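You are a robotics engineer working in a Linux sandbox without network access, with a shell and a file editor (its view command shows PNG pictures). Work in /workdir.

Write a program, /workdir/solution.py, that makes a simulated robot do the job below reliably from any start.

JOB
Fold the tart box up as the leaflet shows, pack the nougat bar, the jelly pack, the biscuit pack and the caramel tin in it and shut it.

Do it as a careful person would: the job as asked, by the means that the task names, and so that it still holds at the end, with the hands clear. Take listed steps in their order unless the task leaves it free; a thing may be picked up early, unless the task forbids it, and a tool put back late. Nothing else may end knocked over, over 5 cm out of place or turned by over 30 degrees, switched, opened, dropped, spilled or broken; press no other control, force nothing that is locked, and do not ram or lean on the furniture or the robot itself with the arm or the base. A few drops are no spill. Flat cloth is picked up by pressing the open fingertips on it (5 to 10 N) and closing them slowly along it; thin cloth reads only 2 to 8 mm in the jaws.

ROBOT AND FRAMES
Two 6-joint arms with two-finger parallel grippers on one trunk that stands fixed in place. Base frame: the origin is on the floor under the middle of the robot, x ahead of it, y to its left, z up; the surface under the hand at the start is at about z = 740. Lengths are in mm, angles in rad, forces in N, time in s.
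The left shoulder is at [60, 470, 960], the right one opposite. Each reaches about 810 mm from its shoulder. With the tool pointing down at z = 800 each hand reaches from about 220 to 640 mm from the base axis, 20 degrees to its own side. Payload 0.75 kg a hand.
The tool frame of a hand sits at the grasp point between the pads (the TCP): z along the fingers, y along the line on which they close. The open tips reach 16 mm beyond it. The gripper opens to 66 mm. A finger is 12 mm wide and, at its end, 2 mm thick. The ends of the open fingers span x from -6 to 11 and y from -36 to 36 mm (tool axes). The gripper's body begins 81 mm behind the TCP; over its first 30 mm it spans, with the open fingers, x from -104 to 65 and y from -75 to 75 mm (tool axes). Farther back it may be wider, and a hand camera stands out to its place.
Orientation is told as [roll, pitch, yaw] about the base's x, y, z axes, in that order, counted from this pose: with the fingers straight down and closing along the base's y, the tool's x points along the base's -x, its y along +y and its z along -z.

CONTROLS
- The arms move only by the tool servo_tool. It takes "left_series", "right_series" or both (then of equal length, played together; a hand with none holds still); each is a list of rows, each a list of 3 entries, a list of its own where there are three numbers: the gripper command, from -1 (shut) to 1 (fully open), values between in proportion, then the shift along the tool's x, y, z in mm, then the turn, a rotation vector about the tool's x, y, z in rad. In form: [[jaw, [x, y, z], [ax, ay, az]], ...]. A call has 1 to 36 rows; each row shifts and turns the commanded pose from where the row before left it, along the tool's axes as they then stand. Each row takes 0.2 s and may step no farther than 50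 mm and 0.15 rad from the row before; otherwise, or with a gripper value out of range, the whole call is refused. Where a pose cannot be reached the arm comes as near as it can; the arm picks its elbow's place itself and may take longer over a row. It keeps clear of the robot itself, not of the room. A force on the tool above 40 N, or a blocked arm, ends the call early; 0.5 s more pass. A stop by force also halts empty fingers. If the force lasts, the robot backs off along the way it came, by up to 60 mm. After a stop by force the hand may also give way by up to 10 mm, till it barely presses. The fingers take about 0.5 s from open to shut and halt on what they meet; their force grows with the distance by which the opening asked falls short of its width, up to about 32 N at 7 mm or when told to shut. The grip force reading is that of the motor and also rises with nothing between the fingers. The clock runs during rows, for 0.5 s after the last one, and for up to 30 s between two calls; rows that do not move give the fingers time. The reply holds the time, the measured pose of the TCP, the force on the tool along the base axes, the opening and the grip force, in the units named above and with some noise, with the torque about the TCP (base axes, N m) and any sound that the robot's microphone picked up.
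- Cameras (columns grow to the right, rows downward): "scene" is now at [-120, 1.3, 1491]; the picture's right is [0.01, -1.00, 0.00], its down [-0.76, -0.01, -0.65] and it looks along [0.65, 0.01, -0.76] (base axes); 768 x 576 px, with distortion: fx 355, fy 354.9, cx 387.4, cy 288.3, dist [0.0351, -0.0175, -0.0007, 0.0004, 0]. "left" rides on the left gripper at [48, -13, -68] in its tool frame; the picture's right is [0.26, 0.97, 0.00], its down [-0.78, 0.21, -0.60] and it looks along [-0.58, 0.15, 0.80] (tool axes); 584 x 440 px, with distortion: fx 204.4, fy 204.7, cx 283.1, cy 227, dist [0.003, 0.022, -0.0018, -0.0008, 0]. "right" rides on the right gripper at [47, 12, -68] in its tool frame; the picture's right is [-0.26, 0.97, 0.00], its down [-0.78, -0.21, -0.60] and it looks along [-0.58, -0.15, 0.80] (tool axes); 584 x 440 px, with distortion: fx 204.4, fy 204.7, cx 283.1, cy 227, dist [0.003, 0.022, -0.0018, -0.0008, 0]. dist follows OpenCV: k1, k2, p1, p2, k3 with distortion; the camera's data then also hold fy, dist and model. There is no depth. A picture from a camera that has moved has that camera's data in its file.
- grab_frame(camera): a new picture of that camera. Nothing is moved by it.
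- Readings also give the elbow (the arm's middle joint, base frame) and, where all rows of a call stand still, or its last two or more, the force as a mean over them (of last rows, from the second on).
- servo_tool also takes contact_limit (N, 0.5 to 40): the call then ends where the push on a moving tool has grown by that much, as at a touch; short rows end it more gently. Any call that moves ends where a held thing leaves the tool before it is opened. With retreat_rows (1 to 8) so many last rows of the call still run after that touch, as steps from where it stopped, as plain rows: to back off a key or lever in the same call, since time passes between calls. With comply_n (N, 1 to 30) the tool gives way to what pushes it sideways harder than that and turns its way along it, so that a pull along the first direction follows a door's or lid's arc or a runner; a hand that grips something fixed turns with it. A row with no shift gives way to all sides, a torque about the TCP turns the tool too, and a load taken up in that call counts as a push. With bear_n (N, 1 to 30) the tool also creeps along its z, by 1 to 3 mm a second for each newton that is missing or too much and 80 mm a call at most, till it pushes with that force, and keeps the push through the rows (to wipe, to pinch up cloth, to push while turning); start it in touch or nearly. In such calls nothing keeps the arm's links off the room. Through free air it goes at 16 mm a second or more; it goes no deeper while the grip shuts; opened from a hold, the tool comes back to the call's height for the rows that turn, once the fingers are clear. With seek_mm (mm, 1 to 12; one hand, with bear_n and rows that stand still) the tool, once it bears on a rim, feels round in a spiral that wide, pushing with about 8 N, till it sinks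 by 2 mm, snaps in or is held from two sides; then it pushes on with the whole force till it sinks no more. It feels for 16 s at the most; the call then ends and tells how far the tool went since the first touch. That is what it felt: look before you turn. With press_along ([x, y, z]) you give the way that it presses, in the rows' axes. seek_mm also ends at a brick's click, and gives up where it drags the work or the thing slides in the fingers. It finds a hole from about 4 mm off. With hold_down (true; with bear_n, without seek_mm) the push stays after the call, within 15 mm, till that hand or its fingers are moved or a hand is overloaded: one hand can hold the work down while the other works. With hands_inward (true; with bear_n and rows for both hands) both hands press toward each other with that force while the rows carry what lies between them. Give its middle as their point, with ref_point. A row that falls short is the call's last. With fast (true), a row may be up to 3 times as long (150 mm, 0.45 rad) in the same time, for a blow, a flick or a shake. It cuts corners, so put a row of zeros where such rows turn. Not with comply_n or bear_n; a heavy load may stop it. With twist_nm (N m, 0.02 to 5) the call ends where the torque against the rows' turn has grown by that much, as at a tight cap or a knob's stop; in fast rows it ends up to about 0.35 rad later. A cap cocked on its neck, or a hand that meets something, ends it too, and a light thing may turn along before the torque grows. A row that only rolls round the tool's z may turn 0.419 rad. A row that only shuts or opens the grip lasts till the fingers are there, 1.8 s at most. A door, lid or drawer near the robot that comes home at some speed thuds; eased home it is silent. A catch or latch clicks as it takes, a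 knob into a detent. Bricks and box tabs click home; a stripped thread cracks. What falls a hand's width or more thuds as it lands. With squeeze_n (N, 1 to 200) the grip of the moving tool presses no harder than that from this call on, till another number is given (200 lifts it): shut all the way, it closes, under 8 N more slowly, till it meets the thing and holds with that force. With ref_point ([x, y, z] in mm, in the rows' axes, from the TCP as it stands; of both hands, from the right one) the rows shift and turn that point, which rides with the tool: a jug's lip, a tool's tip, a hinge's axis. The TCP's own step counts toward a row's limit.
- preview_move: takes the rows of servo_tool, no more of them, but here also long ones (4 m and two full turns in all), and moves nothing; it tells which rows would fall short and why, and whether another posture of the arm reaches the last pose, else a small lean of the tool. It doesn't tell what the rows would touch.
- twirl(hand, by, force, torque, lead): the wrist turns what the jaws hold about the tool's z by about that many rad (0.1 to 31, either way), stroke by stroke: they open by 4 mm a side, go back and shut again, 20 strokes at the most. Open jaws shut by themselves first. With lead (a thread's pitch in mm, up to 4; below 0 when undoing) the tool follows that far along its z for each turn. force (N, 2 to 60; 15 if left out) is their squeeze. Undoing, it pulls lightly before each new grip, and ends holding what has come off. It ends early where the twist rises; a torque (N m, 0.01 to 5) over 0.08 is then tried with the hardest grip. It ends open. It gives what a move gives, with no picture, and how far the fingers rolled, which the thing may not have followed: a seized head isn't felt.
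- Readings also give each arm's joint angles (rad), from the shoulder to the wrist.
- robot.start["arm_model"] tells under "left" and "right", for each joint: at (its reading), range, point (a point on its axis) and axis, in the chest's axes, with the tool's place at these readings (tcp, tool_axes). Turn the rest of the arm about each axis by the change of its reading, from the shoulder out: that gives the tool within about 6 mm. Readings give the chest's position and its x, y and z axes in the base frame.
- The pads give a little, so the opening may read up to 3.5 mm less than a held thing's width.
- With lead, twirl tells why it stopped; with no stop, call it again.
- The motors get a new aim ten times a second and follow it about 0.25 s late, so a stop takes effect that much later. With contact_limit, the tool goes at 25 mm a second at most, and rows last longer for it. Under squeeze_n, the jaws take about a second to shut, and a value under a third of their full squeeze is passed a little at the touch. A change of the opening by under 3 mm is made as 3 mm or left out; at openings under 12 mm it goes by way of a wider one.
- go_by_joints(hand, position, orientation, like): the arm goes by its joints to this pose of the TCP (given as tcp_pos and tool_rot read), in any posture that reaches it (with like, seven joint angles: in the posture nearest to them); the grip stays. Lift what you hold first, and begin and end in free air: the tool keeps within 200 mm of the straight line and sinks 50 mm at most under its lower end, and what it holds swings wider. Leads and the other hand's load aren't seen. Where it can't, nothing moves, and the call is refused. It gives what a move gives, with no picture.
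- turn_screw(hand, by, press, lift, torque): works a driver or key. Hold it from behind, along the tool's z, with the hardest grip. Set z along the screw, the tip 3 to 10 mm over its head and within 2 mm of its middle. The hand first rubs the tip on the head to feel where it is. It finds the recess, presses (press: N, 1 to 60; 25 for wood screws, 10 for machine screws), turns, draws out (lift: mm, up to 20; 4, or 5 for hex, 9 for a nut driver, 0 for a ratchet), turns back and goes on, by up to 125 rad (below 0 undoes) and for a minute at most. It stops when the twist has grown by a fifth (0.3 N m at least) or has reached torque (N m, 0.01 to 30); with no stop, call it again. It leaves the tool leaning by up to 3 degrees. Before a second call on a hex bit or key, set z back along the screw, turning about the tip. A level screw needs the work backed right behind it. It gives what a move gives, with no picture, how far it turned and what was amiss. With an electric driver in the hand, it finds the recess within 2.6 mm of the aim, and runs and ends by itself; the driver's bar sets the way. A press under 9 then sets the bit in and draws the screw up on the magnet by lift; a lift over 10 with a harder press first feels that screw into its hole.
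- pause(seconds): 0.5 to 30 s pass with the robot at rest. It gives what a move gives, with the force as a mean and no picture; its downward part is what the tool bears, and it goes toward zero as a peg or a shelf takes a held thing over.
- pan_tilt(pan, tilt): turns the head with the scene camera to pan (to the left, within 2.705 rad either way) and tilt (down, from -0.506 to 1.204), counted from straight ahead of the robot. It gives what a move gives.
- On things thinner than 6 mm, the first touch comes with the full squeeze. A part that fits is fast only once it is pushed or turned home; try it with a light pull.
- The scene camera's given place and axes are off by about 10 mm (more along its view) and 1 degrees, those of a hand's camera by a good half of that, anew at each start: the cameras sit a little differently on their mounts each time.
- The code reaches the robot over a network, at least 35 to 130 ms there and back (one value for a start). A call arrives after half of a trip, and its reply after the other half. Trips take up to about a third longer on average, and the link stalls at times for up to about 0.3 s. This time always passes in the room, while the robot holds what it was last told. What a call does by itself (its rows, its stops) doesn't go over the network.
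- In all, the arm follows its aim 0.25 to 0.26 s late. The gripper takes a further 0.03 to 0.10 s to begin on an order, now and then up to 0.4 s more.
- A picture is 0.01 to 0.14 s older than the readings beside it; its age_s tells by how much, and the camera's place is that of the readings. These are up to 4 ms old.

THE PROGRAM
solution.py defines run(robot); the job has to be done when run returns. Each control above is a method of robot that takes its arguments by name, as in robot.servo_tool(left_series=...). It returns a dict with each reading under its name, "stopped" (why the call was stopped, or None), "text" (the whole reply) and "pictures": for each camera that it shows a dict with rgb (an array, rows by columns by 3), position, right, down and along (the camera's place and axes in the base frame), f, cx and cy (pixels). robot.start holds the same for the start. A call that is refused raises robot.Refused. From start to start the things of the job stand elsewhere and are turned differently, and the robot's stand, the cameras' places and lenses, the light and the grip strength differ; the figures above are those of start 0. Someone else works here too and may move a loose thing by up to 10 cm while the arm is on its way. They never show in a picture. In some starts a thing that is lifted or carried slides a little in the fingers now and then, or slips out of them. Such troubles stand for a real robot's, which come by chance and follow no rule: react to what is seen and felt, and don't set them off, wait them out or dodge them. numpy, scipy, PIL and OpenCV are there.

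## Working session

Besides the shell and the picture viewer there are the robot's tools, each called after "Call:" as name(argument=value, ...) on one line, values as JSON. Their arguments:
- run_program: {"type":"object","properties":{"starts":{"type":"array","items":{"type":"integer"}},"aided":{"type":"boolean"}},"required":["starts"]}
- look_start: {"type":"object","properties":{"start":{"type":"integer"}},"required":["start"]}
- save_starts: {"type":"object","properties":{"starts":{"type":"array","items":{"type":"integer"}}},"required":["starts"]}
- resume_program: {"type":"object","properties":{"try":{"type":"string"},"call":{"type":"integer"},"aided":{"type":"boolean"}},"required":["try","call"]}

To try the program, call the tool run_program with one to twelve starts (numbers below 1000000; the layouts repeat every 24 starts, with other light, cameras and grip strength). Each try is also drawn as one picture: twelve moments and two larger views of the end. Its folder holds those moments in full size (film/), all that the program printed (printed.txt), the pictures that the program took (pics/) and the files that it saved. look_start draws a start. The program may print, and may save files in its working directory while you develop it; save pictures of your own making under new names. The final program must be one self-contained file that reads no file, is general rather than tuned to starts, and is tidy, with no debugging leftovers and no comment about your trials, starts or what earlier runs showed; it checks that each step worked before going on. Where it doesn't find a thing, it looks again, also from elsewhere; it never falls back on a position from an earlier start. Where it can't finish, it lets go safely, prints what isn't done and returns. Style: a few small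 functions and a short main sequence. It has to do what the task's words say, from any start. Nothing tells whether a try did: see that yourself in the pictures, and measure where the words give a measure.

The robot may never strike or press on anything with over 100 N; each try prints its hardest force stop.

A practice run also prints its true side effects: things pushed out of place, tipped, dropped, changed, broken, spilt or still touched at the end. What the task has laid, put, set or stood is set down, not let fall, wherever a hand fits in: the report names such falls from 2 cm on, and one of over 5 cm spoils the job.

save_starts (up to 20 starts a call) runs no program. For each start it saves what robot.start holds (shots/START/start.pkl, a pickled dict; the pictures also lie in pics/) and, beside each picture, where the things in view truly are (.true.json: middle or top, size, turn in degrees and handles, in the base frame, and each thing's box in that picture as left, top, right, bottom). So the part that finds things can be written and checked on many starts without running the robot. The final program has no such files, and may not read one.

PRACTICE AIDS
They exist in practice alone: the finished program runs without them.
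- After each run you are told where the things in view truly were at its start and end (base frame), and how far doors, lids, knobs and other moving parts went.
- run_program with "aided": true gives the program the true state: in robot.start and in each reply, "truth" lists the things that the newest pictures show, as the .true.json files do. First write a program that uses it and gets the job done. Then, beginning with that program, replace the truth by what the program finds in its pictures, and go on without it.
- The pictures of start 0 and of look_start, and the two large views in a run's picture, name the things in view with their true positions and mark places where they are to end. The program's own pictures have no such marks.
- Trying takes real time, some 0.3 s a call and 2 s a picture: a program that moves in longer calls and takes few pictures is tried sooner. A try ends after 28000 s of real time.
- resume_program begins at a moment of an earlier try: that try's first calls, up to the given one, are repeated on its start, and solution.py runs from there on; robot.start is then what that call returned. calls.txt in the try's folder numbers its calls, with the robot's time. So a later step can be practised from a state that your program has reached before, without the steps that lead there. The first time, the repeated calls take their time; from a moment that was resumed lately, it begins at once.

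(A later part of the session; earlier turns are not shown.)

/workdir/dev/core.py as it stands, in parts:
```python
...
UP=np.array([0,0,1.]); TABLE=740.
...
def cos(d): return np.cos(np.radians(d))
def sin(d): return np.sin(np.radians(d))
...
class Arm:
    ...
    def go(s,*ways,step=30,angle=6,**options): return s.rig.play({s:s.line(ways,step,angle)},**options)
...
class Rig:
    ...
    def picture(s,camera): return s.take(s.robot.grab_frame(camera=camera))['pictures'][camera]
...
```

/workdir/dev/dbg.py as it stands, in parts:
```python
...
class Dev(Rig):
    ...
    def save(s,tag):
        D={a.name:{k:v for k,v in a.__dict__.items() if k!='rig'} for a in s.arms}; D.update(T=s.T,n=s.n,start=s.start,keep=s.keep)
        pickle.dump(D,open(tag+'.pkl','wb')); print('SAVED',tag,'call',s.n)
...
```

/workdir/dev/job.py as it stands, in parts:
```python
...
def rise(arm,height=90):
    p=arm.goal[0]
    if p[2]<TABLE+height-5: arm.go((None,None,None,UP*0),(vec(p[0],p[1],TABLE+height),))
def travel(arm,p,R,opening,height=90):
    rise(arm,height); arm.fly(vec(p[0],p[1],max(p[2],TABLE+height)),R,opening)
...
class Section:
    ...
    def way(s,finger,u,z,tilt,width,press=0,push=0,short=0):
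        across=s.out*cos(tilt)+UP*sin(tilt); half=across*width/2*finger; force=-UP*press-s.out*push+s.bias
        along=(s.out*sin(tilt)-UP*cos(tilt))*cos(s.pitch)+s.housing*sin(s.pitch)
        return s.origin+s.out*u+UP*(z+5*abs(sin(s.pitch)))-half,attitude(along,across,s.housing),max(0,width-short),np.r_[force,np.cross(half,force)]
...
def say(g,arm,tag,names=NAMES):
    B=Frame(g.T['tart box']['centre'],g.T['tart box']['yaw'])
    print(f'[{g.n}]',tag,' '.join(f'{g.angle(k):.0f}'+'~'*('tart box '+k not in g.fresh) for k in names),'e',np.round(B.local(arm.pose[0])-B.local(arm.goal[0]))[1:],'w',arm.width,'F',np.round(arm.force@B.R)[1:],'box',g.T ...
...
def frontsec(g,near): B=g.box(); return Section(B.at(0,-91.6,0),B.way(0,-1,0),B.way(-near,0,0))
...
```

```bash
cd /workdir; cat solution.py; wc -l dev/*.py; cat dev/core.py
```

```text
import sys; sys.path.insert(0,'/workdir/dev')
from job import *
def run(robot):
    g=Dev(robot,resume=('063','ears')); F,H=g.left,g.right; B=g.box()
    front(g,F,1); g.picture('scene'); print(g.state())
   62 dev/bundle.py
  129 dev/core.py
   42 dev/dbg.py
   13 dev/dry.py
   16 dev/fing.py
   40 dev/fing2.py
   20 dev/fric.py
   29 dev/fric2.py
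   32 dev/geo.py
  139 dev/job.py
  107 dev/lib.py
   19 dev/mont.py
  115 dev/mot.py
   22 dev/pnp.py
   39 dev/pnp2.py
   18 dev/sheet.py
   38 dev/st.py
   14 dev/stiff.py
   17 dev/t1.py
   23 dev/t2.py
    9 dev/t3.py
   10 dev/t4.py
   50 dev/vis.py
 1003 total
import re, numpy as np, cv2
from scipy.spatial.transform import Rotation as Rot
UP=np.array([0,0,1.]); TABLE=740.
TIP=np.array([3.9,0,15.5])
MOVING=[0,1,3,4,5,6]
STIFF=np.array([150,265,230,40,110,40.])
def vec(*a): return np.array(a,float)
def unit(v): return np.asarray(v,float)/np.linalg.norm(v)
def turn(axis,deg): return Rot.from_rotvec(unit(axis)*np.radians(deg)).as_matrix()
def rotvec(R): return Rot.from_matrix(R).as_rotvec()
def spin(v): return Rot.from_rotvec(v).as_matrix()
def cos(d): return np.cos(np.radians(d))
def sin(d): return np.sin(np.radians(d))
def attitude(along,across,housing):
    """Tool axes: fingers along one way, closing across another, camera housing towards the third."""
    z=unit(along); y=unit(across-z*(across@z)); x=np.cross(y,z)
    return np.column_stack([x,y,z]) if x@housing<0 else np.column_stack([-x,-y,z])
class Failed(Exception): pass
class Arm:
    def __init__(s,rig,name,start):
        s.rig,s.name=rig,name; m=start['arm_model'][name]; chest=vec(*start['chest position'])
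        s.q0=np.array(m['at'])[MOVING]; s.points=np.array(m['point'])[MOVING]+chest
        s.axes=np.array([unit(a) for a in np.array(m['axis'])[MOVING]]); s.limits=np.array(m['range'])[MOVING]
        s.p0=vec(*m['tcp'])+chest; s.R0=Rot.from_matrix(np.array(m['tool_axes']).T).as_matrix(); s.shoulder=s.points[1]
        s.offset=np.zeros(6); s.heading=np.zeros(6); s.load=np.zeros(6)
        s.read(start); s.sync(); s.opening=s.width
    def chain(s,q):
        R,t,P,A=np.eye(3),np.zeros(3),[],[]
        for a,p,Q in zip(s.axes,s.points,spin(s.axes*(q-s.q0)[:,None])):
            P.append(R@p+t); A.append(R@a); t=t+R@(p-Q@p); R=R@Q
        p=R@s.p0+t; P=np.array(P); A=np.array(A)
        return p,R@s.R0,np.vstack([np.cross(A,p-P).T,A.T]),P
    def read(s,r):
        n=s.name; s.reading=vec(*r[n+'_tcp_pos']),Rot.from_euler('xyz',r[n+'_tool_rot']).as_matrix()@np.diag([-1.,1,-1])
        q=np.array(r[n+'_joint angles'])[MOVING]; p,R,J,_=s.chain(q); w=vec(10,10,10,2500,2500,2500); J=J*w[:,None]
        s.q=q+np.linalg.solve(J.T@J+np.eye(6)*2000**2,J.T@(np.r_[s.reading[0]-p,rotvec(s.reading[1]@R.T)]*w))
        s.force=vec(*r[n+'_wrist_force']); s.width=r[n+'_grip_width']; s.grip=r[n+'_grasp_force']
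    def sync(s,unsure=False): s.command=s.reading; s.aim=s.q.copy(); s.load=np.zeros(6); s.unsure=unsure
    def fk(s,q):
        p,R,_,_=s.chain(q+s.offset); return p+R@TIP,R
    def ik(s,p,R,q):
        q=q+s.offset; p=p-R@TIP; w=vec(1,1,1,200,200,200)
        for _ in range(80):
            a,A,J,_=s.chain(q); e=np.r_[p-a,rotvec(R@A.T)]*w
            if abs(e).max()<0.02: break
            J=J*w[:,None]; d=np.linalg.solve(J.T@J+4*np.eye(6),J.T@e); q=np.clip(q+d*min(1,0.3/abs(d).max()),*(s.limits.T+s.offset+[[.02],[-.02]]))
        return q-s.offset,np.linalg.norm(e)
    def posture(s,p,R):
        """Joint angles for a pose, elbow up and wrist bent downward; None where out of reach."""
        d=p-R[:,2]*215-s.shoulder; waist=-np.arctan2(d[1],d[0]); best=None
        for roll in (0,-2.2,2.2):
            q,e=s.ik(p,R,vec(waist,0.5,1.3,0,1.1,roll))
            if e<1: return q
        return None
    @property
    def pose(s): return s.fk(s.q)
    @property
    def goal(s): return s.fk(s.aim)
    def lead(s,q,load):
        """How far the joints' command has to lie beyond q, for friction, sag and a wrench at the tips."""
        p,R,J,P=s.chain(q); lever=lambda j,at:-np.cross(J[3:,j],at-P[j])[2]/500
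        a,b,c,e,f=lever(1,P[2]),lever(1,P[4]),lever(1,p),lever(2,P[4]),lever(2,p)
        sag=vec(-.6,-16.6+6.2*a+23.4*b+2.2*c,11.5-33.4*e+6.3*f,1.6+23*lever(3,p),3+8*lever(4,p),-2)
        friction=vec(2.7,10.5+4.4*(a+b+c),np.clip(15-6.7*(e+f),5,10),3.3,3.9,3.4)
        wrench=np.r_[load[:3],load[3:]+np.cross(R@TIP,load[:3])]
        return (friction*s.heading*getattr(s,'fs',1)-sag+J.T@wrench/STIFF)/1000
    def line(s,ways,step=30,angle=6):
        """Joint path through waypoints (position, axes, opening, wrench); what is left out stays."""
        (p,R),q,w,load=s.goal,s.aim,s.opening,s.load; path=[]
        for way in ways:
            P,Q,W,L=[old if new is None else new for old,new in zip((p,R,w,load),(*way,None,None,None))]
            L=np.r_[L,np.zeros(6-len(L))]; r=rotvec(R.T@Q)
            n=int(max(1,np.ceil(max(np.linalg.norm(P-p)/step,np.degrees(np.linalg.norm(r))/angle,np.linalg.norm((L-load)[:3])/5)-1e-3)))
            for t in np.arange(1,n+1)/n:
                q,miss=s.ik(p+(P-p)*t,R@spin(r*t),q)
                if miss>3: raise Failed(f'the {s.name} hand cannot reach {np.round(p+(P-p)*t)} {np.round(q,2)}')
                path.append((q,W,load+(L-load)*t))
            p,R,w,load=P,Q,W,L
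        return path
    def swing(s,p,R,opening=None):
        """Joint-space path through free air."""
        q=s.posture(p,R)
        if q is None: raise Failed(f'the {s.name} hand cannot reach {np.round(p)}')
        n=int(np.ceil(max(1e-3,*abs(q-s.aim)/vec(.07,.07,.08,.12,.12,.13))))
        return [(s.aim+(q-s.aim)*i/n,s.opening if opening is None else opening,np.zeros(6)) for i in range(1,n+1)]
    def rows(s,path):
        """Rows for servo_tool, each with the number of the path's step that it belongs to."""
        rows=[]; p,R=s.command; rest=s.q.copy()
        for k,(q,opening,load) in enumerate(path):
            moves=abs(q-rest)>0.002; s.heading=np.where(moves,np.sign(q-rest),s.heading); rest=np.where(moves,q,rest)
            P,Q,_,_=s.chain(q+s.lead(q,load)); r=rotvec(R.T@Q)
            n=int(max(1,np.ceil(np.linalg.norm(P-p)/49),np.ceil(np.linalg.norm(r)/0.148)))
            for _ in range(n):
                rows.append((k,[float(np.clip(opening/33-1,-1,1)),(R.T@(P-p)/n).tolist(),(r/n).tolist()])); R=R@spin(r/n)
            p,R=P,Q; s.aim,s.opening,s.load=q,opening,load
        s.command=p,R; return rows
    def resync(s):
        """After a stop the commanded pose is known only roughly; a move by joints sets it anew."""
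        p,R,_,_=s.chain(s.aim+s.lead(s.aim,s.load))
        s.rig.take(s.rig.robot.go_by_joints(hand=s.name,position=p.tolist(),orientation=Rot.from_matrix(R@np.diag([-1.,1,-1])).as_euler('xyz').tolist()))
        s.command=p,R; s.unsure=False
    def go(s,*ways,step=30,angle=6,**options): return s.rig.play({s:s.line(ways,step,angle)},**options)
    def fly(s,p,R,opening=None):
        if getattr(s,'unsure',0): s.resync()
        return s.rig.play({s:s.swing(p,R,opening)})
class Rig:
    def __init__(s,robot):
        s.robot=robot; s.left=Arm(s,'left',robot.start); s.right=Arm(s,'right',robot.start); s.arms=s.left,s.right; s.heard=''
    def take(s,reply):
        if 'left_tcp_pos' in reply:
            for a in s.arms: a.read(reply)
        return reply
    def play(s,paths,**options):
        rows={a:a.rows(p) for a,p in paths.items()}; n=max(map(len,rows.values()))
        for r in rows.values(): r+=[(r[-1][0],[r[-1][1][0],[0,0,0],[0,0,0]])]*(n-len(r))
        for i in range(0,n,36):
            reply=s.take(s.robot.servo_tool(**{a.name+'_series':[row for _,row in r[i:i+36]] for a,r in rows.items()},**options))
            if reply['stopped'] or 'out of reach' in reply['text']:
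                for a in rows: a.sync(True)
                if 'left the tool' not in reply['text']: raise Failed(reply['stopped'] or 'a pose was out of reach')
                done=i+int(re.search(r'in row (\d+)',reply['text'])[1])-1
                return s.play({a:paths[a][r[done][0]:] for a,r in rows.items()},**options)
        return reply
    def picture(s,camera): return s.take(s.robot.grab_frame(camera=camera))['pictures'][camera]
class Frame:
    def __init__(s,centre,yaw): s.centre=vec(centre[0],centre[1],TABLE); s.yaw=yaw; s.R=turn(UP,yaw)
    def at(s,x,y,z): return s.centre+s.R@vec(x,y,z)
    def way(s,x,y,z): return s.R@vec(x,y,z)
    def local(s,p): return (p-s.centre)@s.R
```

```bash
cd /workdir; cat dev/job.py; cat dev/dbg.py; cat dev/dry.py
```

```text
from dbg import *
PICS=0
def pointer(arm,p,lean=0,away=None):
    """Attitude for poking at p: leaning towards the arm's shoulder (or 'away'), at least as far as reach asks."""
    home=(arm.shoulder-p)*vec(1,1,0); away=unit(home) if away is None else away
    for _ in range(90):
        if np.linalg.norm(home-away*215*sin(lean))<555: break
        if lean<47: lean+=1
        else: away=unit(away+unit(home)*.04)
    return attitude(-away*sin(lean)-UP*cos(lean),np.cross(UP,away),UP-away)
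def rise(arm,height=90):
    p=arm.goal[0]
    if p[2]<TABLE+height-5: arm.go((None,None,None,UP*0),(vec(p[0],p[1],TABLE+height),))
def travel(arm,p,R,opening,height=90):
    rise(arm,height); arm.fly(vec(p[0],p[1],max(p[2],TABLE+height)),R,opening)
def hold(arm,at,away,lean,force=20):
    R=pointer(arm,at,lean,away); p=at+UP*2
    travel(arm,p,R,4); arm.go((p+UP*9,),(p+UP*3,),(p,),(None,None,None,-UP*force),step=22)
def park(arm):
    p=vec(330,np.sign(arm.shoulder[1])*400,950); travel(arm,p,pointer(arm,p),66)
class Section:
    """An upright plane across a crease: u counts outward from the crease, z up from the table."""
    def __init__(s,origin,out,housing,pitch=0): s.origin,s.out,s.housing,s.pitch,s.bias=origin,out,housing,pitch,np.zeros(3)
    def fit(s,arm,u,tilt):
        """Leans the tool along the crease till the wrist is within reach."""
        way=-np.sign((arm.shoulder-s.origin)@s.housing)
        while abs(s.pitch)<25:
            p,R,_,_=s.way(0,u,30,tilt,0)
            if np.linalg.norm(p-R[:,2]*215-arm.shoulder)<565: break
            s.pitch+=way
        return s
    def way(s,finger,u,z,tilt,width,press=0,push=0,short=0):
        across=s.out*cos(tilt)+UP*sin(tilt); half=across*width/2*finger; force=-UP*press-s.out*push+s.bias
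        along=(s.out*sin(tilt)-UP*cos(tilt))*cos(s.pitch)+s.housing*sin(s.pitch)
        return s.origin+s.out*u+UP*(z+5*abs(sin(s.pitch)))-half,attitude(along,across,s.housing),max(0,width-short),np.r_[force,np.cross(half,force)]
    def roll(s,inset,tilt,*rest,**more): return s.way(-1,-inset,3+2*max(0,sin(tilt)),tilt,*rest,**more)
    def inset(s,arm):
        p,R=arm.pose; return (s.origin-p)@s.out+abs(R[:,1]@s.out)*arm.width/2
def rim(length,angle): return vec(length*cos(angle)+1.5*sin(angle),length*sin(angle)-1.5*cos(angle)-1.5)
def span(length,inset,tilt,bite):
    V=rim(length,np.arange(0,170,.2)).T+vec(inset,0); over=V@vec(-sin(tilt),cos(tilt))>=bite
    return V[over.argmax()]@vec(cos(tilt),sin(tilt)) if over.any() else 20
FIRST=((1,10,5,22),(9,15,10,22),(20,14,10,22),(36,9,6,15))
FAR=((1,10,4,24),(9,17,6,26),(20,17,6,26),(36,12,4,18))
LATER=((20,9,4,14),(45,6,4,12))
def stroke(g,arm,S,length,angle,steps,names,shut=False,dwell=0,verbose=0):
    r=unit((S.origin-arm.shoulder)*vec(1,1,0)); bias=(r*15-UP*10)*np.clip(3*r@S.out,0,1)*(1 if angle<8 else .7)
    ang=lambda:'+'.join(f'{g.angle(k):.0f}' for k in names)
    b0=g.box().centre; d=min(62-rim(length,angle)[0],22); t=-3; press=steps[0][3]; p,R,_,_=S.roll(d,t,66)
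    if np.linalg.norm(arm.goal[0]-p)>40: travel(arm,p,R,66)
    arm.go((p+UP*9,R,66),(p+UP*3,),S.roll(d,t,66),S.roll(d,t,66,press-4),step=22)
    v=rim(length,angle)+vec(d,0); bite=v@vec(-sin(t),cos(t)); w=v@vec(cos(t),sin(t))
    arm.go(S.roll(d,t,w-1,press,short=8),(None,),squeeze_n=8); log=[f'w{arm.width:.0f} g{arm.grip:.0f} d{S.inset(arm):.0f}']
    for tilt,squeeze,push,press in steps:
        S.bias=bias
        slack=arm.width-span(length,d,t,bite); inset=S.inset(arm)
        arm.go(*[S.roll(inset,u,span(length,d,u,bite)+slack,press,push,9) for u in np.linspace(t,tilt,4)[1:]],angle=3,step=5,squeeze_n=squeeze); t=tilt
        log.append(f'{t}:{ang()} w{arm.width:.0f} g{arm.grip:.0f} d{S.inset(arm):.0f} b{(g.box().centre-b0)@S.out:.0f}'+verbose*f' e{(arm.pose[0]-arm.goal[0])@np.c_[S.out,S.housing,UP]} F{np.round(arm.force@np.c_[S.out,S.housing,UP])}'); g.picture(arm.name) if PICS else 0
        if arm.grip<1 and angle<8: break
    S.bias=bias*0
    if shut:
        inset=S.inset(arm); n=int(arm.width/4)+1
        arm.go(*[S.roll(min(inset,max(3,(u-2)/cos(t))),t,u,8,short=4) for u in np.linspace(arm.width,2,n+1)[1:]],(None,),squeeze_n=25)
        log.append(f'shut:{ang()} w{arm.width:.0f} g{arm.grip:.0f} d{S.inset(arm):.0f}')
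    if dwell and arm.width<8: g.take(g.robot.pause(seconds=dwell))
    inset=S.inset(arm); w=arm.width; n=int(max((66-w)/4.5,t/5))+1
    arm.go(S.roll(inset,t,w,5),*[S.roll(inset+3*k,t*(1-k),w+(66-w)*k,5) for k in np.linspace(0,1,n+1)[1:]],(S.roll(inset+3,0,66)[0]+UP*10,None,None,UP*0),squeeze_n=200)
    print(f'[{g.n}] p{S.pitch}',f'{angle:.0f}',(' | ','\n   ')[verbose].join(log),'->',ang())
def side(g,arm,s,first=FIRST):
    name=('left','right')[s>0]+' side'
    for k in range(6):
        B=g.box(); a=g.angle(name)
        if a>66 or k>1 and a<2: break
        stroke(g,arm,Section(B.at(86.5*s,-55,0),B.way(s,0,0),B.way(0,1,0)).fit(arm,22,-3),51.5,a,first if a<8 else LATER,[name],a>27,20)
    print(g.state())
def ear(g,arm,s,e,top=140,dwell=0):
    B=g.box(); lr=('left','right')[s>0]; name=lr+(' front',' back')[e>0]+' ear'
    def spot(b): return B.at(s*(88-47*sin(b)+4*cos(b)),e*(88.2+47*cos(b)+4*sin(b)),13)
    R=pointer(arm,spot(-60),40,B.way(0,e,0)); travel(arm,spot(-70),R,0); arm.go((spot(-70),),(spot(-50),),(spot(-30),))
    log=[]
    for bs in ((-10,0,15,30),(45,60,75,90),np.linspace(90,top,5)[1:]):
        arm.go(*[(spot(b),) for b in bs],step=12); g.picture('scene'); log.append(f'{bs[-1]}:{g.angle(name):.0f}/{g.angle(lr+" side"):.0f}')
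    if dwell: g.take(g.robot.pause(seconds=dwell))
    arm.go(*[(spot(b),) for b in (120,100,80,60)],(spot(50)+UP*70,)); print(f'[{g.n}]',name,log,g.state())
NAMES=['front wall','wall top','inner wall','left side','right side','left front ear','right front ear']
def say(g,arm,tag,names=NAMES):
    B=Frame(g.T['tart box']['centre'],g.T['tart box']['yaw'])
    print(f'[{g.n}]',tag,' '.join(f'{g.angle(k):.0f}'+'~'*('tart box '+k not in g.fresh) for k in names),'e',np.round(B.local(arm.pose[0])-B.local(arm.goal[0]))[1:],'w',arm.width,'F',np.round(arm.force@B.R)[1:],'box',g.T['tart box']['centre'])
def on(along,off,a): return along*cos(a)+off*sin(a),3+along*sin(a)-off*cos(a)
def frontsec(g,near): B=g.box(); return Section(B.at(0,-91.6,0),B.way(0,-1,0),B.way(-near,0,0))
def sweep(g,arm,near):
    S=frontsec(g,near)
    p,R,_,_=S.way(1,120,2,-42,40); travel(arm,p,R,40); arm.go((p+UP*10,),(p,),S.way(1,102,2,-42,40),step=15); say(g,arm,'under')
    arm.go(*[S.way(1,*on(100,3,a),-42+a*.2,40) for a in range(5,96,9)],step=10); say(g,arm,'up'); g.take(g.robot.pause(seconds=4))
    arm.go(*[S.way(1,*on(100,3,a),-42+a*.2,66) for a in range(86,49,-9)],S.way(1,*on(135,3,50),-32,66)); say(g,arm,'off')
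def crease(g,arm,near,low=0):
    S=frontsec(g,near); f=g.angle('front wall')
    travel(arm,*S.way(-1,*on(130,-17,f),f-86,40)[:2],40); arm.go(S.way(-1,*on(130,-17,f),f-86,40),S.way(-1,*on(44,-14,f),f-88,36),S.way(-1,*on(44,-3,f),f-88,12),step=12); say(g,arm,'astride')
    for part in np.linspace(0,1,13)[1:].reshape(3,4):
        arm.go(*[S.way(-1,*on(44,-1.5,f+(low-f)*k),f-88+(136-f)*k,12-3*k,12*k) for k in part],step=6,angle=4); say(g,arm,f'roll {part[-1]:.1f}')
    g.take(g.robot.pause(seconds=8))
    arm.go(*[S.way(-1,*on(44-10*k,-1.5-8*k,low+(30-low)*k),48-38*k,12+50*k) for k in np.linspace(0,1,7)[1:]]); say(g,arm,'open')
    rise(arm,110); say(g,arm,'off')
def tuck(g,arm,near):
    S=frontsec(g,near); f=g.angle('front wall'); a0=max(f-8,4)
    p,R,_,_=S.way(1,on(70,3,a0)[0]+8,max(3,on(46,3,a0)[1]),-45,66); travel(arm,p,R,66,110); arm.go((p+UP*10,),(p,),step=15)
    for part in np.linspace(a0,84,9).reshape(3,3):
        arm.go(*[S.way(1,*on(45,3,a),-45,66) for a in part],step=8); say(g,arm,f'up {part[-1]:.0f}')
    for u,z,t,back in ((-28,72,-37,8),(-31,62,-24,7),(-33,56,-17,6),(-33,51,-12,5),(-31,42,-5,4),(-26,34,0,4),(-19,28,0,4),(-10,24,0,3)):
        arm.go(S.way(-1,u,z,t,(back-u)/cos(t),3),step=4,angle=4); say(g,arm,f'down {u,z}')
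    arm.go(S.way(-1,-10,24,0,13,short=13),(None,),(None,)); say(g,arm,'pinch')
    g.save('pinched'); arm.go(S.way(-1,-25,24,0,45),(None,),(None,)); rise(arm); say(g,arm,'off')
def nudge(g,arm,s,Y=-50,e=-1):
    B=g.box(); p=B.at(s*112,Y,38); R=pointer(arm,p,25,B.way(0,e,0)); travel(arm,p,R,0); arm.go((p,),(B.at(s*91,Y,38),),(None,),(p,),step=10); rise(arm)
def lift(g,arm,near,top=32):
    S=frontsec(g,near); a,b=g.angle('wall top'),g.angle('inner wall')
    def grip(f,t,w,**k):
        u,z=on(58,0,f); return S.way(0,u+20*cos(90+t)+1.5,z+20*sin(90+t),t,w,**k)
    p,R,_,_=grip(0,a+b-90,40); travel(arm,p,R,40); arm.go((p,),grip(0,a+b-90,0),(None,),(None,),squeeze_n=20); say(g,arm,'grip')
    arm.go(*[grip(f,a+b-90+f*.7,0) for f in np.linspace(0,top,6)[1:]],step=6); say(g,arm,'lifted'); g.take(g.robot.pause(seconds=4))
    arm.go(grip(top*.6,a+b-90+top*.45,0),(None,None,40),squeeze_n=200); rise(arm,110); say(g,arm,'off')
def press_side(g,arm,s,force,dwell,Y=-50):
    B=g.box(); name=('left','right')[s>0]+' side'
    def spot(a): return B.at(s*(86.5+42*cos(a)+5*sin(a)),Y,3+42*sin(a)-5*cos(a))
    R=pointer(arm,spot(55),25,B.way(0,-1,0)); travel(arm,spot(55),R,0); arm.go((spot(55),))
    arm.go(*[(spot(a),) for a in np.linspace(55,135,8)],step=10); log=[]
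    for a,f in zip((140,144,148,152),force):
        arm.go((spot(a),None,None,B.way(-s*sin(a),0,cos(a))*f),(None,),(None,),(None,)); g.picture('scene'); log.append(f'{f}N:{g.angle(name):.1f} e{(arm.pose[0]-arm.goal[0])@B.R} F{np.round(arm.force@B.R)}')
    g.take(g.robot.pause(seconds=dwell)); print(name,*log,g.angle(name))
    arm.go((None,None,None,UP*0),*[(spot(a),) for a in np.linspace(140,60,6)],step=15); rise(arm)
def front(g,arm,near):
    S=frontsec(g,near)
    p,R,_,_=S.way(1,120,2,-36,0); travel(arm,p,R,0); arm.go((p+UP*10,),(p,),S.way(1,102,2,-36,0),step=15); say(g,arm,'under')
    arm.go(*[S.way(-1,98*cos(a)+2,3+98*sin(a),-36+a*.08,0) for a in range(8,73,8)],step=10); say(g,arm,'up')
    arm.go(*[S.way(-1,30,94,-30,w) for w in np.linspace(0,46,5)[1:]]); say(g,arm,'open')
    for u,z,t,w in ((10,97,-30,46),(-8,93,-30,46),(-20,85,-30,46),(-27,75,-30,46),(-31,65,-28,44),(-33,56,-22,42),(-33,48,-12,39),(-31,41,-5,36),(-26,33,0,31),(-19,27,0,23),(-12,24,0,15)):
        arm.go(S.way(-1,u,z,t,w,4),step=5,angle=4); say(g,arm,f'over {u,z}')
    arm.go(S.way(-1,-10,24,0,13,short=13),(None,),(None,)); say(g,arm,'pinch')
    g.save('pinched'); arm.go(S.way(-1,-25,24,0,45),(None,),(None,)); rise(arm); say(g,arm,'off')
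import pickle,os,glob
from core import *
np.set_printoptions(precision=1,suppress=True,linewidth=200)
MID={'':(0,0),'back wall':(0,117.3),'front wall':(0,-117.3),'inner wall':(0,-174.6),'lid':(0,229.2),'lid flap':(0,336.7),'wall top':(0,-146.2),'left back ear':(-112,116.7),'right back ear':(112,116.7),'left front ear':(-112.1,-117.5),'right front ear':(112.1,-117.5),'left lid wing':(-101.9,232.7),'right lid wing':(101.9,232.7),'left side':(-112.2,0),'right side':(112.2,0)}
class Dev(Rig):
    def __init__(s,robot,start=None,resume=None):
        s.T={}; s.n=0; s.fresh={}
        if resume:
            run,tag=resume; D=pickle.load(open(glob.glob(f'/workdir/runs/{run}*/{tag}.pkl')[0],'rb')); now=robot.start
            s.robot=robot; s.left=Arm(s,'left',D['start']); s.right=Arm(s,'right',D['start']); s.arms=s.left,s.right
            for a in s.arms: a.__dict__.update(D[a.name])
            s.T=D['T']; s.n=D['n']-1; s.start=D['start']; s.keep=D['keep']; s.take(now); s.heard=''
        else:
            super().__init__(robot); s.start={k:v for k,v in robot.start.items() if k!='pictures'}; s.keep={}; s.take(robot.start); s.n=0
            X=pickle.load(open('/workdir/dev/calib.pkl','rb'))
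            for a in s.arms:
                if (start,a.name) in X: a.offset=X[start,a.name][0][:6]
    def take(s,r):
        s.n+=1
        if 'truth' in r: s.fresh={t['name']:t for t in r['truth']}; s.T.update(s.fresh)
        ex=[l[:170] for l in r.get('text','').split('\n') if not l.startswith(('time_s','left_','right_','chest','head pan','stops so far')) and 'joints allow' not in l and l and 'left_tcp_pos' in r and s.n>1 and 'picture' not in l]
        if ex: print('  !!',s.n,ex)
        return super().take(r)
    def save(s,tag):
        D={a.name:{k:v for k,v in a.__dict__.items() if k!='rig'} for a in s.arms}; D.update(T=s.T,n=s.n,start=s.start,keep=s.keep)
        pickle.dump(D,open(tag+'.pkl','wb')); print('SAVED',tag,'call',s.n)
    def angle(s,name): return s.T['tart box '+name]['now']
    def box(s):
        b=s.T['tart box']; a=[];w=[]
        for k,m in MID.items():
            t=s.fresh.get(('tart box '+k).strip())
            if t and (not k or t['centre'][2]<743 and all(abs(s.T.get('tart box '+j,{}).get('now',0))<3 for j in MID if j and (j==k or (j[-4:]=='side' and k.endswith('ear') and j[0]==k[0])))): a.append(m); w.append(t['centre'][:2])
        a=np.array(a,float);w=np.array(w)
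        if len(a)<3: return Frame(b['centre'],b['yaw'])
        a0=a-a.mean(0); b0=w-w.mean(0); yaw=np.degrees(np.arctan2((a0[:,0]*b0[:,1]-a0[:,1]*b0[:,0]).sum(),(a0*b0).sum()))
        return Frame(w.mean(0)-turn(UP,yaw)[:2,:2]@a.mean(0),yaw)
    def state(s):
        b=s.T['tart box']; sh=lambda k:''.join(w[0] for w in k[9:].split())
        return f"box {b['centre'][0]:.0f},{b['centre'][1]:.0f},{b['centre'][2]:.0f} {b['yaw']:.0f} t{b['tilt']} "+' '.join(f"{sh(k)}{'=' if k in s.fresh else '~'}{v['now']:.0f}" for k,v in sorted(s.T.items()) if 'now' in v and abs(v['now'])>0.9)
    def show(s,a,tag=''):
        B=Frame(s.T['tart box']['centre'],s.T['tart box']['yaw']); p,R=a.pose
        print(f'[{s.n}] {tag} {a.name[0]}',B.local(p),'e',(p-a.goal[0])@B.R,'%.1f'%np.degrees(np.linalg.norm(rotvec(R@a.goal[1].T))),'F',np.round(a.force@B.R).astype(int),'w',a.width,s.state())
import sys,pickle,runpy; sys.path.insert(0,'/workdir/dev')
import core,dbg,builtins,os
class Dummy:
    start={}
    def __getattr__(s,k): return lambda **a:{'text':'','stopped':None,'pictures':{'scene':None,'left':None,'right':None}}
def play(s,paths,**o):
    for a,p in paths.items(): a.rows(p); a.q=a.aim.copy(); a.width=max(a.opening,0); a.grip=5
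    s.n+=1
core.Rig.play=play; dbg.Dev.save=lambda s,t:None
r=Dummy()
if len(sys.argv)>1: r.start=pickle.load(open(f'/workdir/shots/{sys.argv[1]}/start.pkl','rb'))
say=builtins.print; builtins.print=lambda *a,**k:None
runpy.run_path('/workdir/solution.py')['run'](r); say('dry run fine')
```

Call:
resume_program(try="063_start21", call=155, aided=true)

```text
start 21: the program ran to its end; ended at 401 s after 20 calls; force stops 0; side effects: tart box is still touched; picture: runs/064_start21/film.png
truly, at the start (base frame, mm): tart box middle [459.0, 6.0, 741.0], turned -170.0 degrees; nougat bar middle [436.0, 375.0, 749.0], turned -77.0 degrees; tart box inside top [459.0, 4.0, 743.0], turned -170.0 degrees; jelly pack middle [598.0, 345.0, 749.0], turned -168.0 degrees; biscuit pack middle [491.0, -494.0, 749.0], turned -168.0 degrees; caramel tin middle [323.0, -387.0, 749.0], turned 152.0 degrees; tart box right back ear middle [368.0, -128.0, 741.0], turned to 0.0 degrees (shut 90.0, open 0.0); tart box right front ear middle [328.0, 102.0, 741.0], turned to -0.0 degrees (shut 90.0, open 0.0); tart box right side middle [348.0, -13.0, 741.0], turned to 0.0 degrees (shut 90.0, open 0.0); tart box wall top middle [434.0, 150.0, 741.0], turned to -0.0 degrees (shut 90.0, open 0.0); tart box inner wall middle [429.0, 178.0, 741.0], turned to 0.0 degrees (shut 90.0, open 0.0); tart box front wall middle [439.0, 121.0, 741.0], turned to -0.0 degrees (shut 90.0, open 0.0); tart box right lid wing middle [398.0, -241.0, 741.0], turned to 0.0 degrees (shut 90.0, open 0.0); tart box back wall middle [479.0, -110.0, 741.0], turned to -0.0 degrees (shut 90.0, open 0.0); tart box lid middle [498.0, -220.0, 741.0], turned to 0.0 degrees (shut 90.0, open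 0.0); tart box left front ear middle [549.0, 141.0, 741.0], turned to -0.0 degrees (shut 90.0, open 0.0)
truly, at the end (base frame, mm): tart box middle [432.0, 73.0, 741.0], turned -175.0 degrees; nougat bar middle [436.0, 375.0, 749.0], turned -77.0 degrees; tart box inside top [432.0, 71.0, 743.0], turned -175.0 degrees; jelly pack middle [598.0, 345.0, 749.0], turned -168.0 degrees; biscuit pack middle [491.0, -494.0, 749.0], turned -168.0 degrees; caramel tin middle [323.0, -387.0, 749.0], turned 152.0 degrees; tart box inner wall middle [423.0, 175.0, 804.0], turned to 33.0 degrees (shut 90.0, open 0.0); tart box left back ear middle [497.0, -11.0, 767.0], turned to 86.9 degrees (shut 90.0, open 0.0); tart box wall top middle [422.0, 195.0, 785.0], turned to 54.8 degrees (shut 90.0, open 0.0); tart box right back ear middle [382.0, -23.0, 767.0], turned to 83.6 degrees (shut 90.0, open 0.0); tart box back wall middle [442.0, -44.0, 741.0], turned to -0.0 degrees (shut 90.0, open 0.0); tart box front wall middle [423.0, 180.0, 762.0], turned to 51.5 degrees (shut 90.0, open 0.0); tart box left front ear middle [481.0, 167.0, 767.0], turned to 88.0 degrees (shut 90.0, open 0.0); tart box right side middle [346.0, 66.0, 767.0], turned to 90.0 degrees (shut 90.0, open 0.0); tart box left side middle [518.0, 80.0, 767.0], turned to 90.9 degrees (shut 90.0, open 0.0); tart box right front ear middle [367.0, 158.0, 767.0], turned to 87.3 degrees (shut 90.0, open 0.0)
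truly, parts that move: tart box right back ear turns from 90 (shut) to 0 (open) degrees: 0 at the start, -20.1 to 141.6 on the way, 83.6 at the end; tart box right front ear turns from 90 (shut) to 0 (open) degrees: -0 at the start, -19.8 to 141.7 on the way, 87.3 at the end; tart box right side turns from 90 (shut) to 0 (open) degrees: 0 at the start, 0 to 92 on the way, 90 at the end; tart box wall top turns from 90 (shut) to 0 (open) degrees: -0 at the start, -0.5 to 97.9 on the way, 54.8 at the end; tart box inner wall turns from 90 (shut) to 0 (open) degrees: 0 at the start, 0 to 65.4 on the way, 33 at the end; tart box front wall turns from 90 (shut) to 0 (open) degrees: -0 at the start, -1.4 to 90.5 on the way, 51.5 at the end; tart box right lid wing turns from 90 (shut) to 0 (open) degrees: 0 at the start, 0 to 0.1 on the way, 0.1 at the end; tart box back wall turns from 90 (shut) to 0 (open) degrees: -0 at the start, -0 to 0.3 on the way, -0 at the end
  !! 155 ['taken']
[157] under 0 -0 9 92 91 86~ 84 e [-3. -0.] w 0.0 F [-15.  10.] box [432.0, 66.0, 741.0]
[158] up 57 9 22 91 88 86~ 86 e [-1. -1.] w 0.0 F [-6.  0.] box [432.0, 66.0, 741.0]
[159] open 64 7 20 91 87 86~ 87 e [2. 1.] w 46.0 F [-0.  5.] box [432.0, 66.0, 741.0]
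[160] over (10, 97) 74 7 19 91 87 86~ 88 e [-2. -4.] w 46.0 F [-7.  2.] box [432.0, 66.0, 741.0]
[161] over (-8, 93) 86 7 19 91 87 86~ 89 e [-3. -6.] w 46.0 F [-8.  3.] box [432.0, 66.0, 741.0]
[162] over (-20, 85) 90 13 26 91 87 86~ 90 e [-3. -4.] w 46.0 F [-8.  6.] box [432.0, 66.0, 741.0]
[163] over (-27, 75) 90 32 29 91 87 86~ 90 e [-1. -2.] w 46.3 F [-7.  7.] box [432.0, 66.0, 741.0]
[164] over (-31, 65) 90 49 29 91 87 86~ 90 e [-0. -1.] w 43.4 F [-7.  7.] box [432.0, 66.0, 741.0]
[165] over (-33, 56) 90 66 29 91 88 86~ 90 e [-0. -2.] w 43.2 F [-8.  6.] box [432.0, 66.0, 741.0]
[166] over (-33, 48) 90 81 27 91 89 86~ 90 e [ 0. -1.] w 39.3 F [-7.  4.] box [432.0, 66.0, 741.0]
[167] over (-31, 41) 90 92 27 91 89 86~ 90 e [ 1. -0.] w 36.4 F [-6.  5.] box [432.0, 66.0, 741.0]
[168] over (-26, 33) 88 97 33 91 90 86~ 90 e [3. 3.] w 31.5 F [-7.  7.] box [432.0, 66.0, 741.0]
  !! 169 ['stopped in row 2 (left hand): the held thing left the tool; the commanded pose is now the measured one']
[170] over (-19, 27) 90 98 57 91 90 86~ 90 e [-0. -1.] w 22.1 F [6. 6.] box [432.0, 69.0, 741.0]
[171] over (-12, 24) 89 96 63 91 90 86~ 90 e [1. 2.] w 18.7 F [ 2. 17.] box [432.0, 69.0, 741.0]
[172] pinch 89 95 65 91 90 86~ 90 e [2. 2.] w 18.2 F [ 4. 12.] box [432.0, 69.0, 741.0]
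SAVED pinched call 172
[174] off 52 55 33 91 90 86~ 87 e [-2.  1.] w 45.2 F [-1. -5.] box [432.0, 73.0, 741.0]
box 432,73,741 -175 t0 fw=52 iw=33 lbe=87 lfe=88 ls=91 rbe=84 rfe=87 rs=90 wt=55
```

```bash
cd /workdir; cat >> dev/job.py <<'E'
def front(g,arm,near):
    S=frontsec(g,near)
    p,R,_,_=S.way(1,120,2,-36,0); travel(arm,p,R,0); arm.go((p+UP*10,),(p,),S.way(1,102,2,-36,0),step=15); say(g,arm,'under')
    arm.go(*[S.way(-1,98*cos(a)+2,3+98*sin(a),-36+a*.08,0) for a in range(8,73,8)],step=10); say(g,arm,'up')
    arm.go(*[S.way(-1,30,95,-30,w) for w in np.linspace(0,56,6)[1:]]); say(g,arm,'open')
    for u,z,t,w in ((10,101,-30,56),(-8,100,-30,56),(-22,93,-30,56),(-34,82,-30,56),(-42,68,-28,58),(-45,56,-22,58),(-43,45,-12,53),(-37,35,-5,45),(-28,27,0,35),(-19,23,0,25),(-12,22,0,17)):
        arm.go(S.way(-1,u,z,t,w,2),step=5,angle=4); say(g,arm,f'over {u,z}')
    arm.go(S.way(-1,-10,22,0,13,short=13),(None,),(None,)); say(g,arm,'pinch'); g.picture('left'); g.picture('right')
    arm.go(S.way(-1,-10,18,0,13,8,short=13),(None,),(None,)); say(g,arm,'down')
    g.save('pinched'); arm.go(S.way(-1,-25,24,0,45),(None,),(None,)); rise(arm); say(g,arm,'off')
E
python3 dev/dry.py
```

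```text
dry run fine
```

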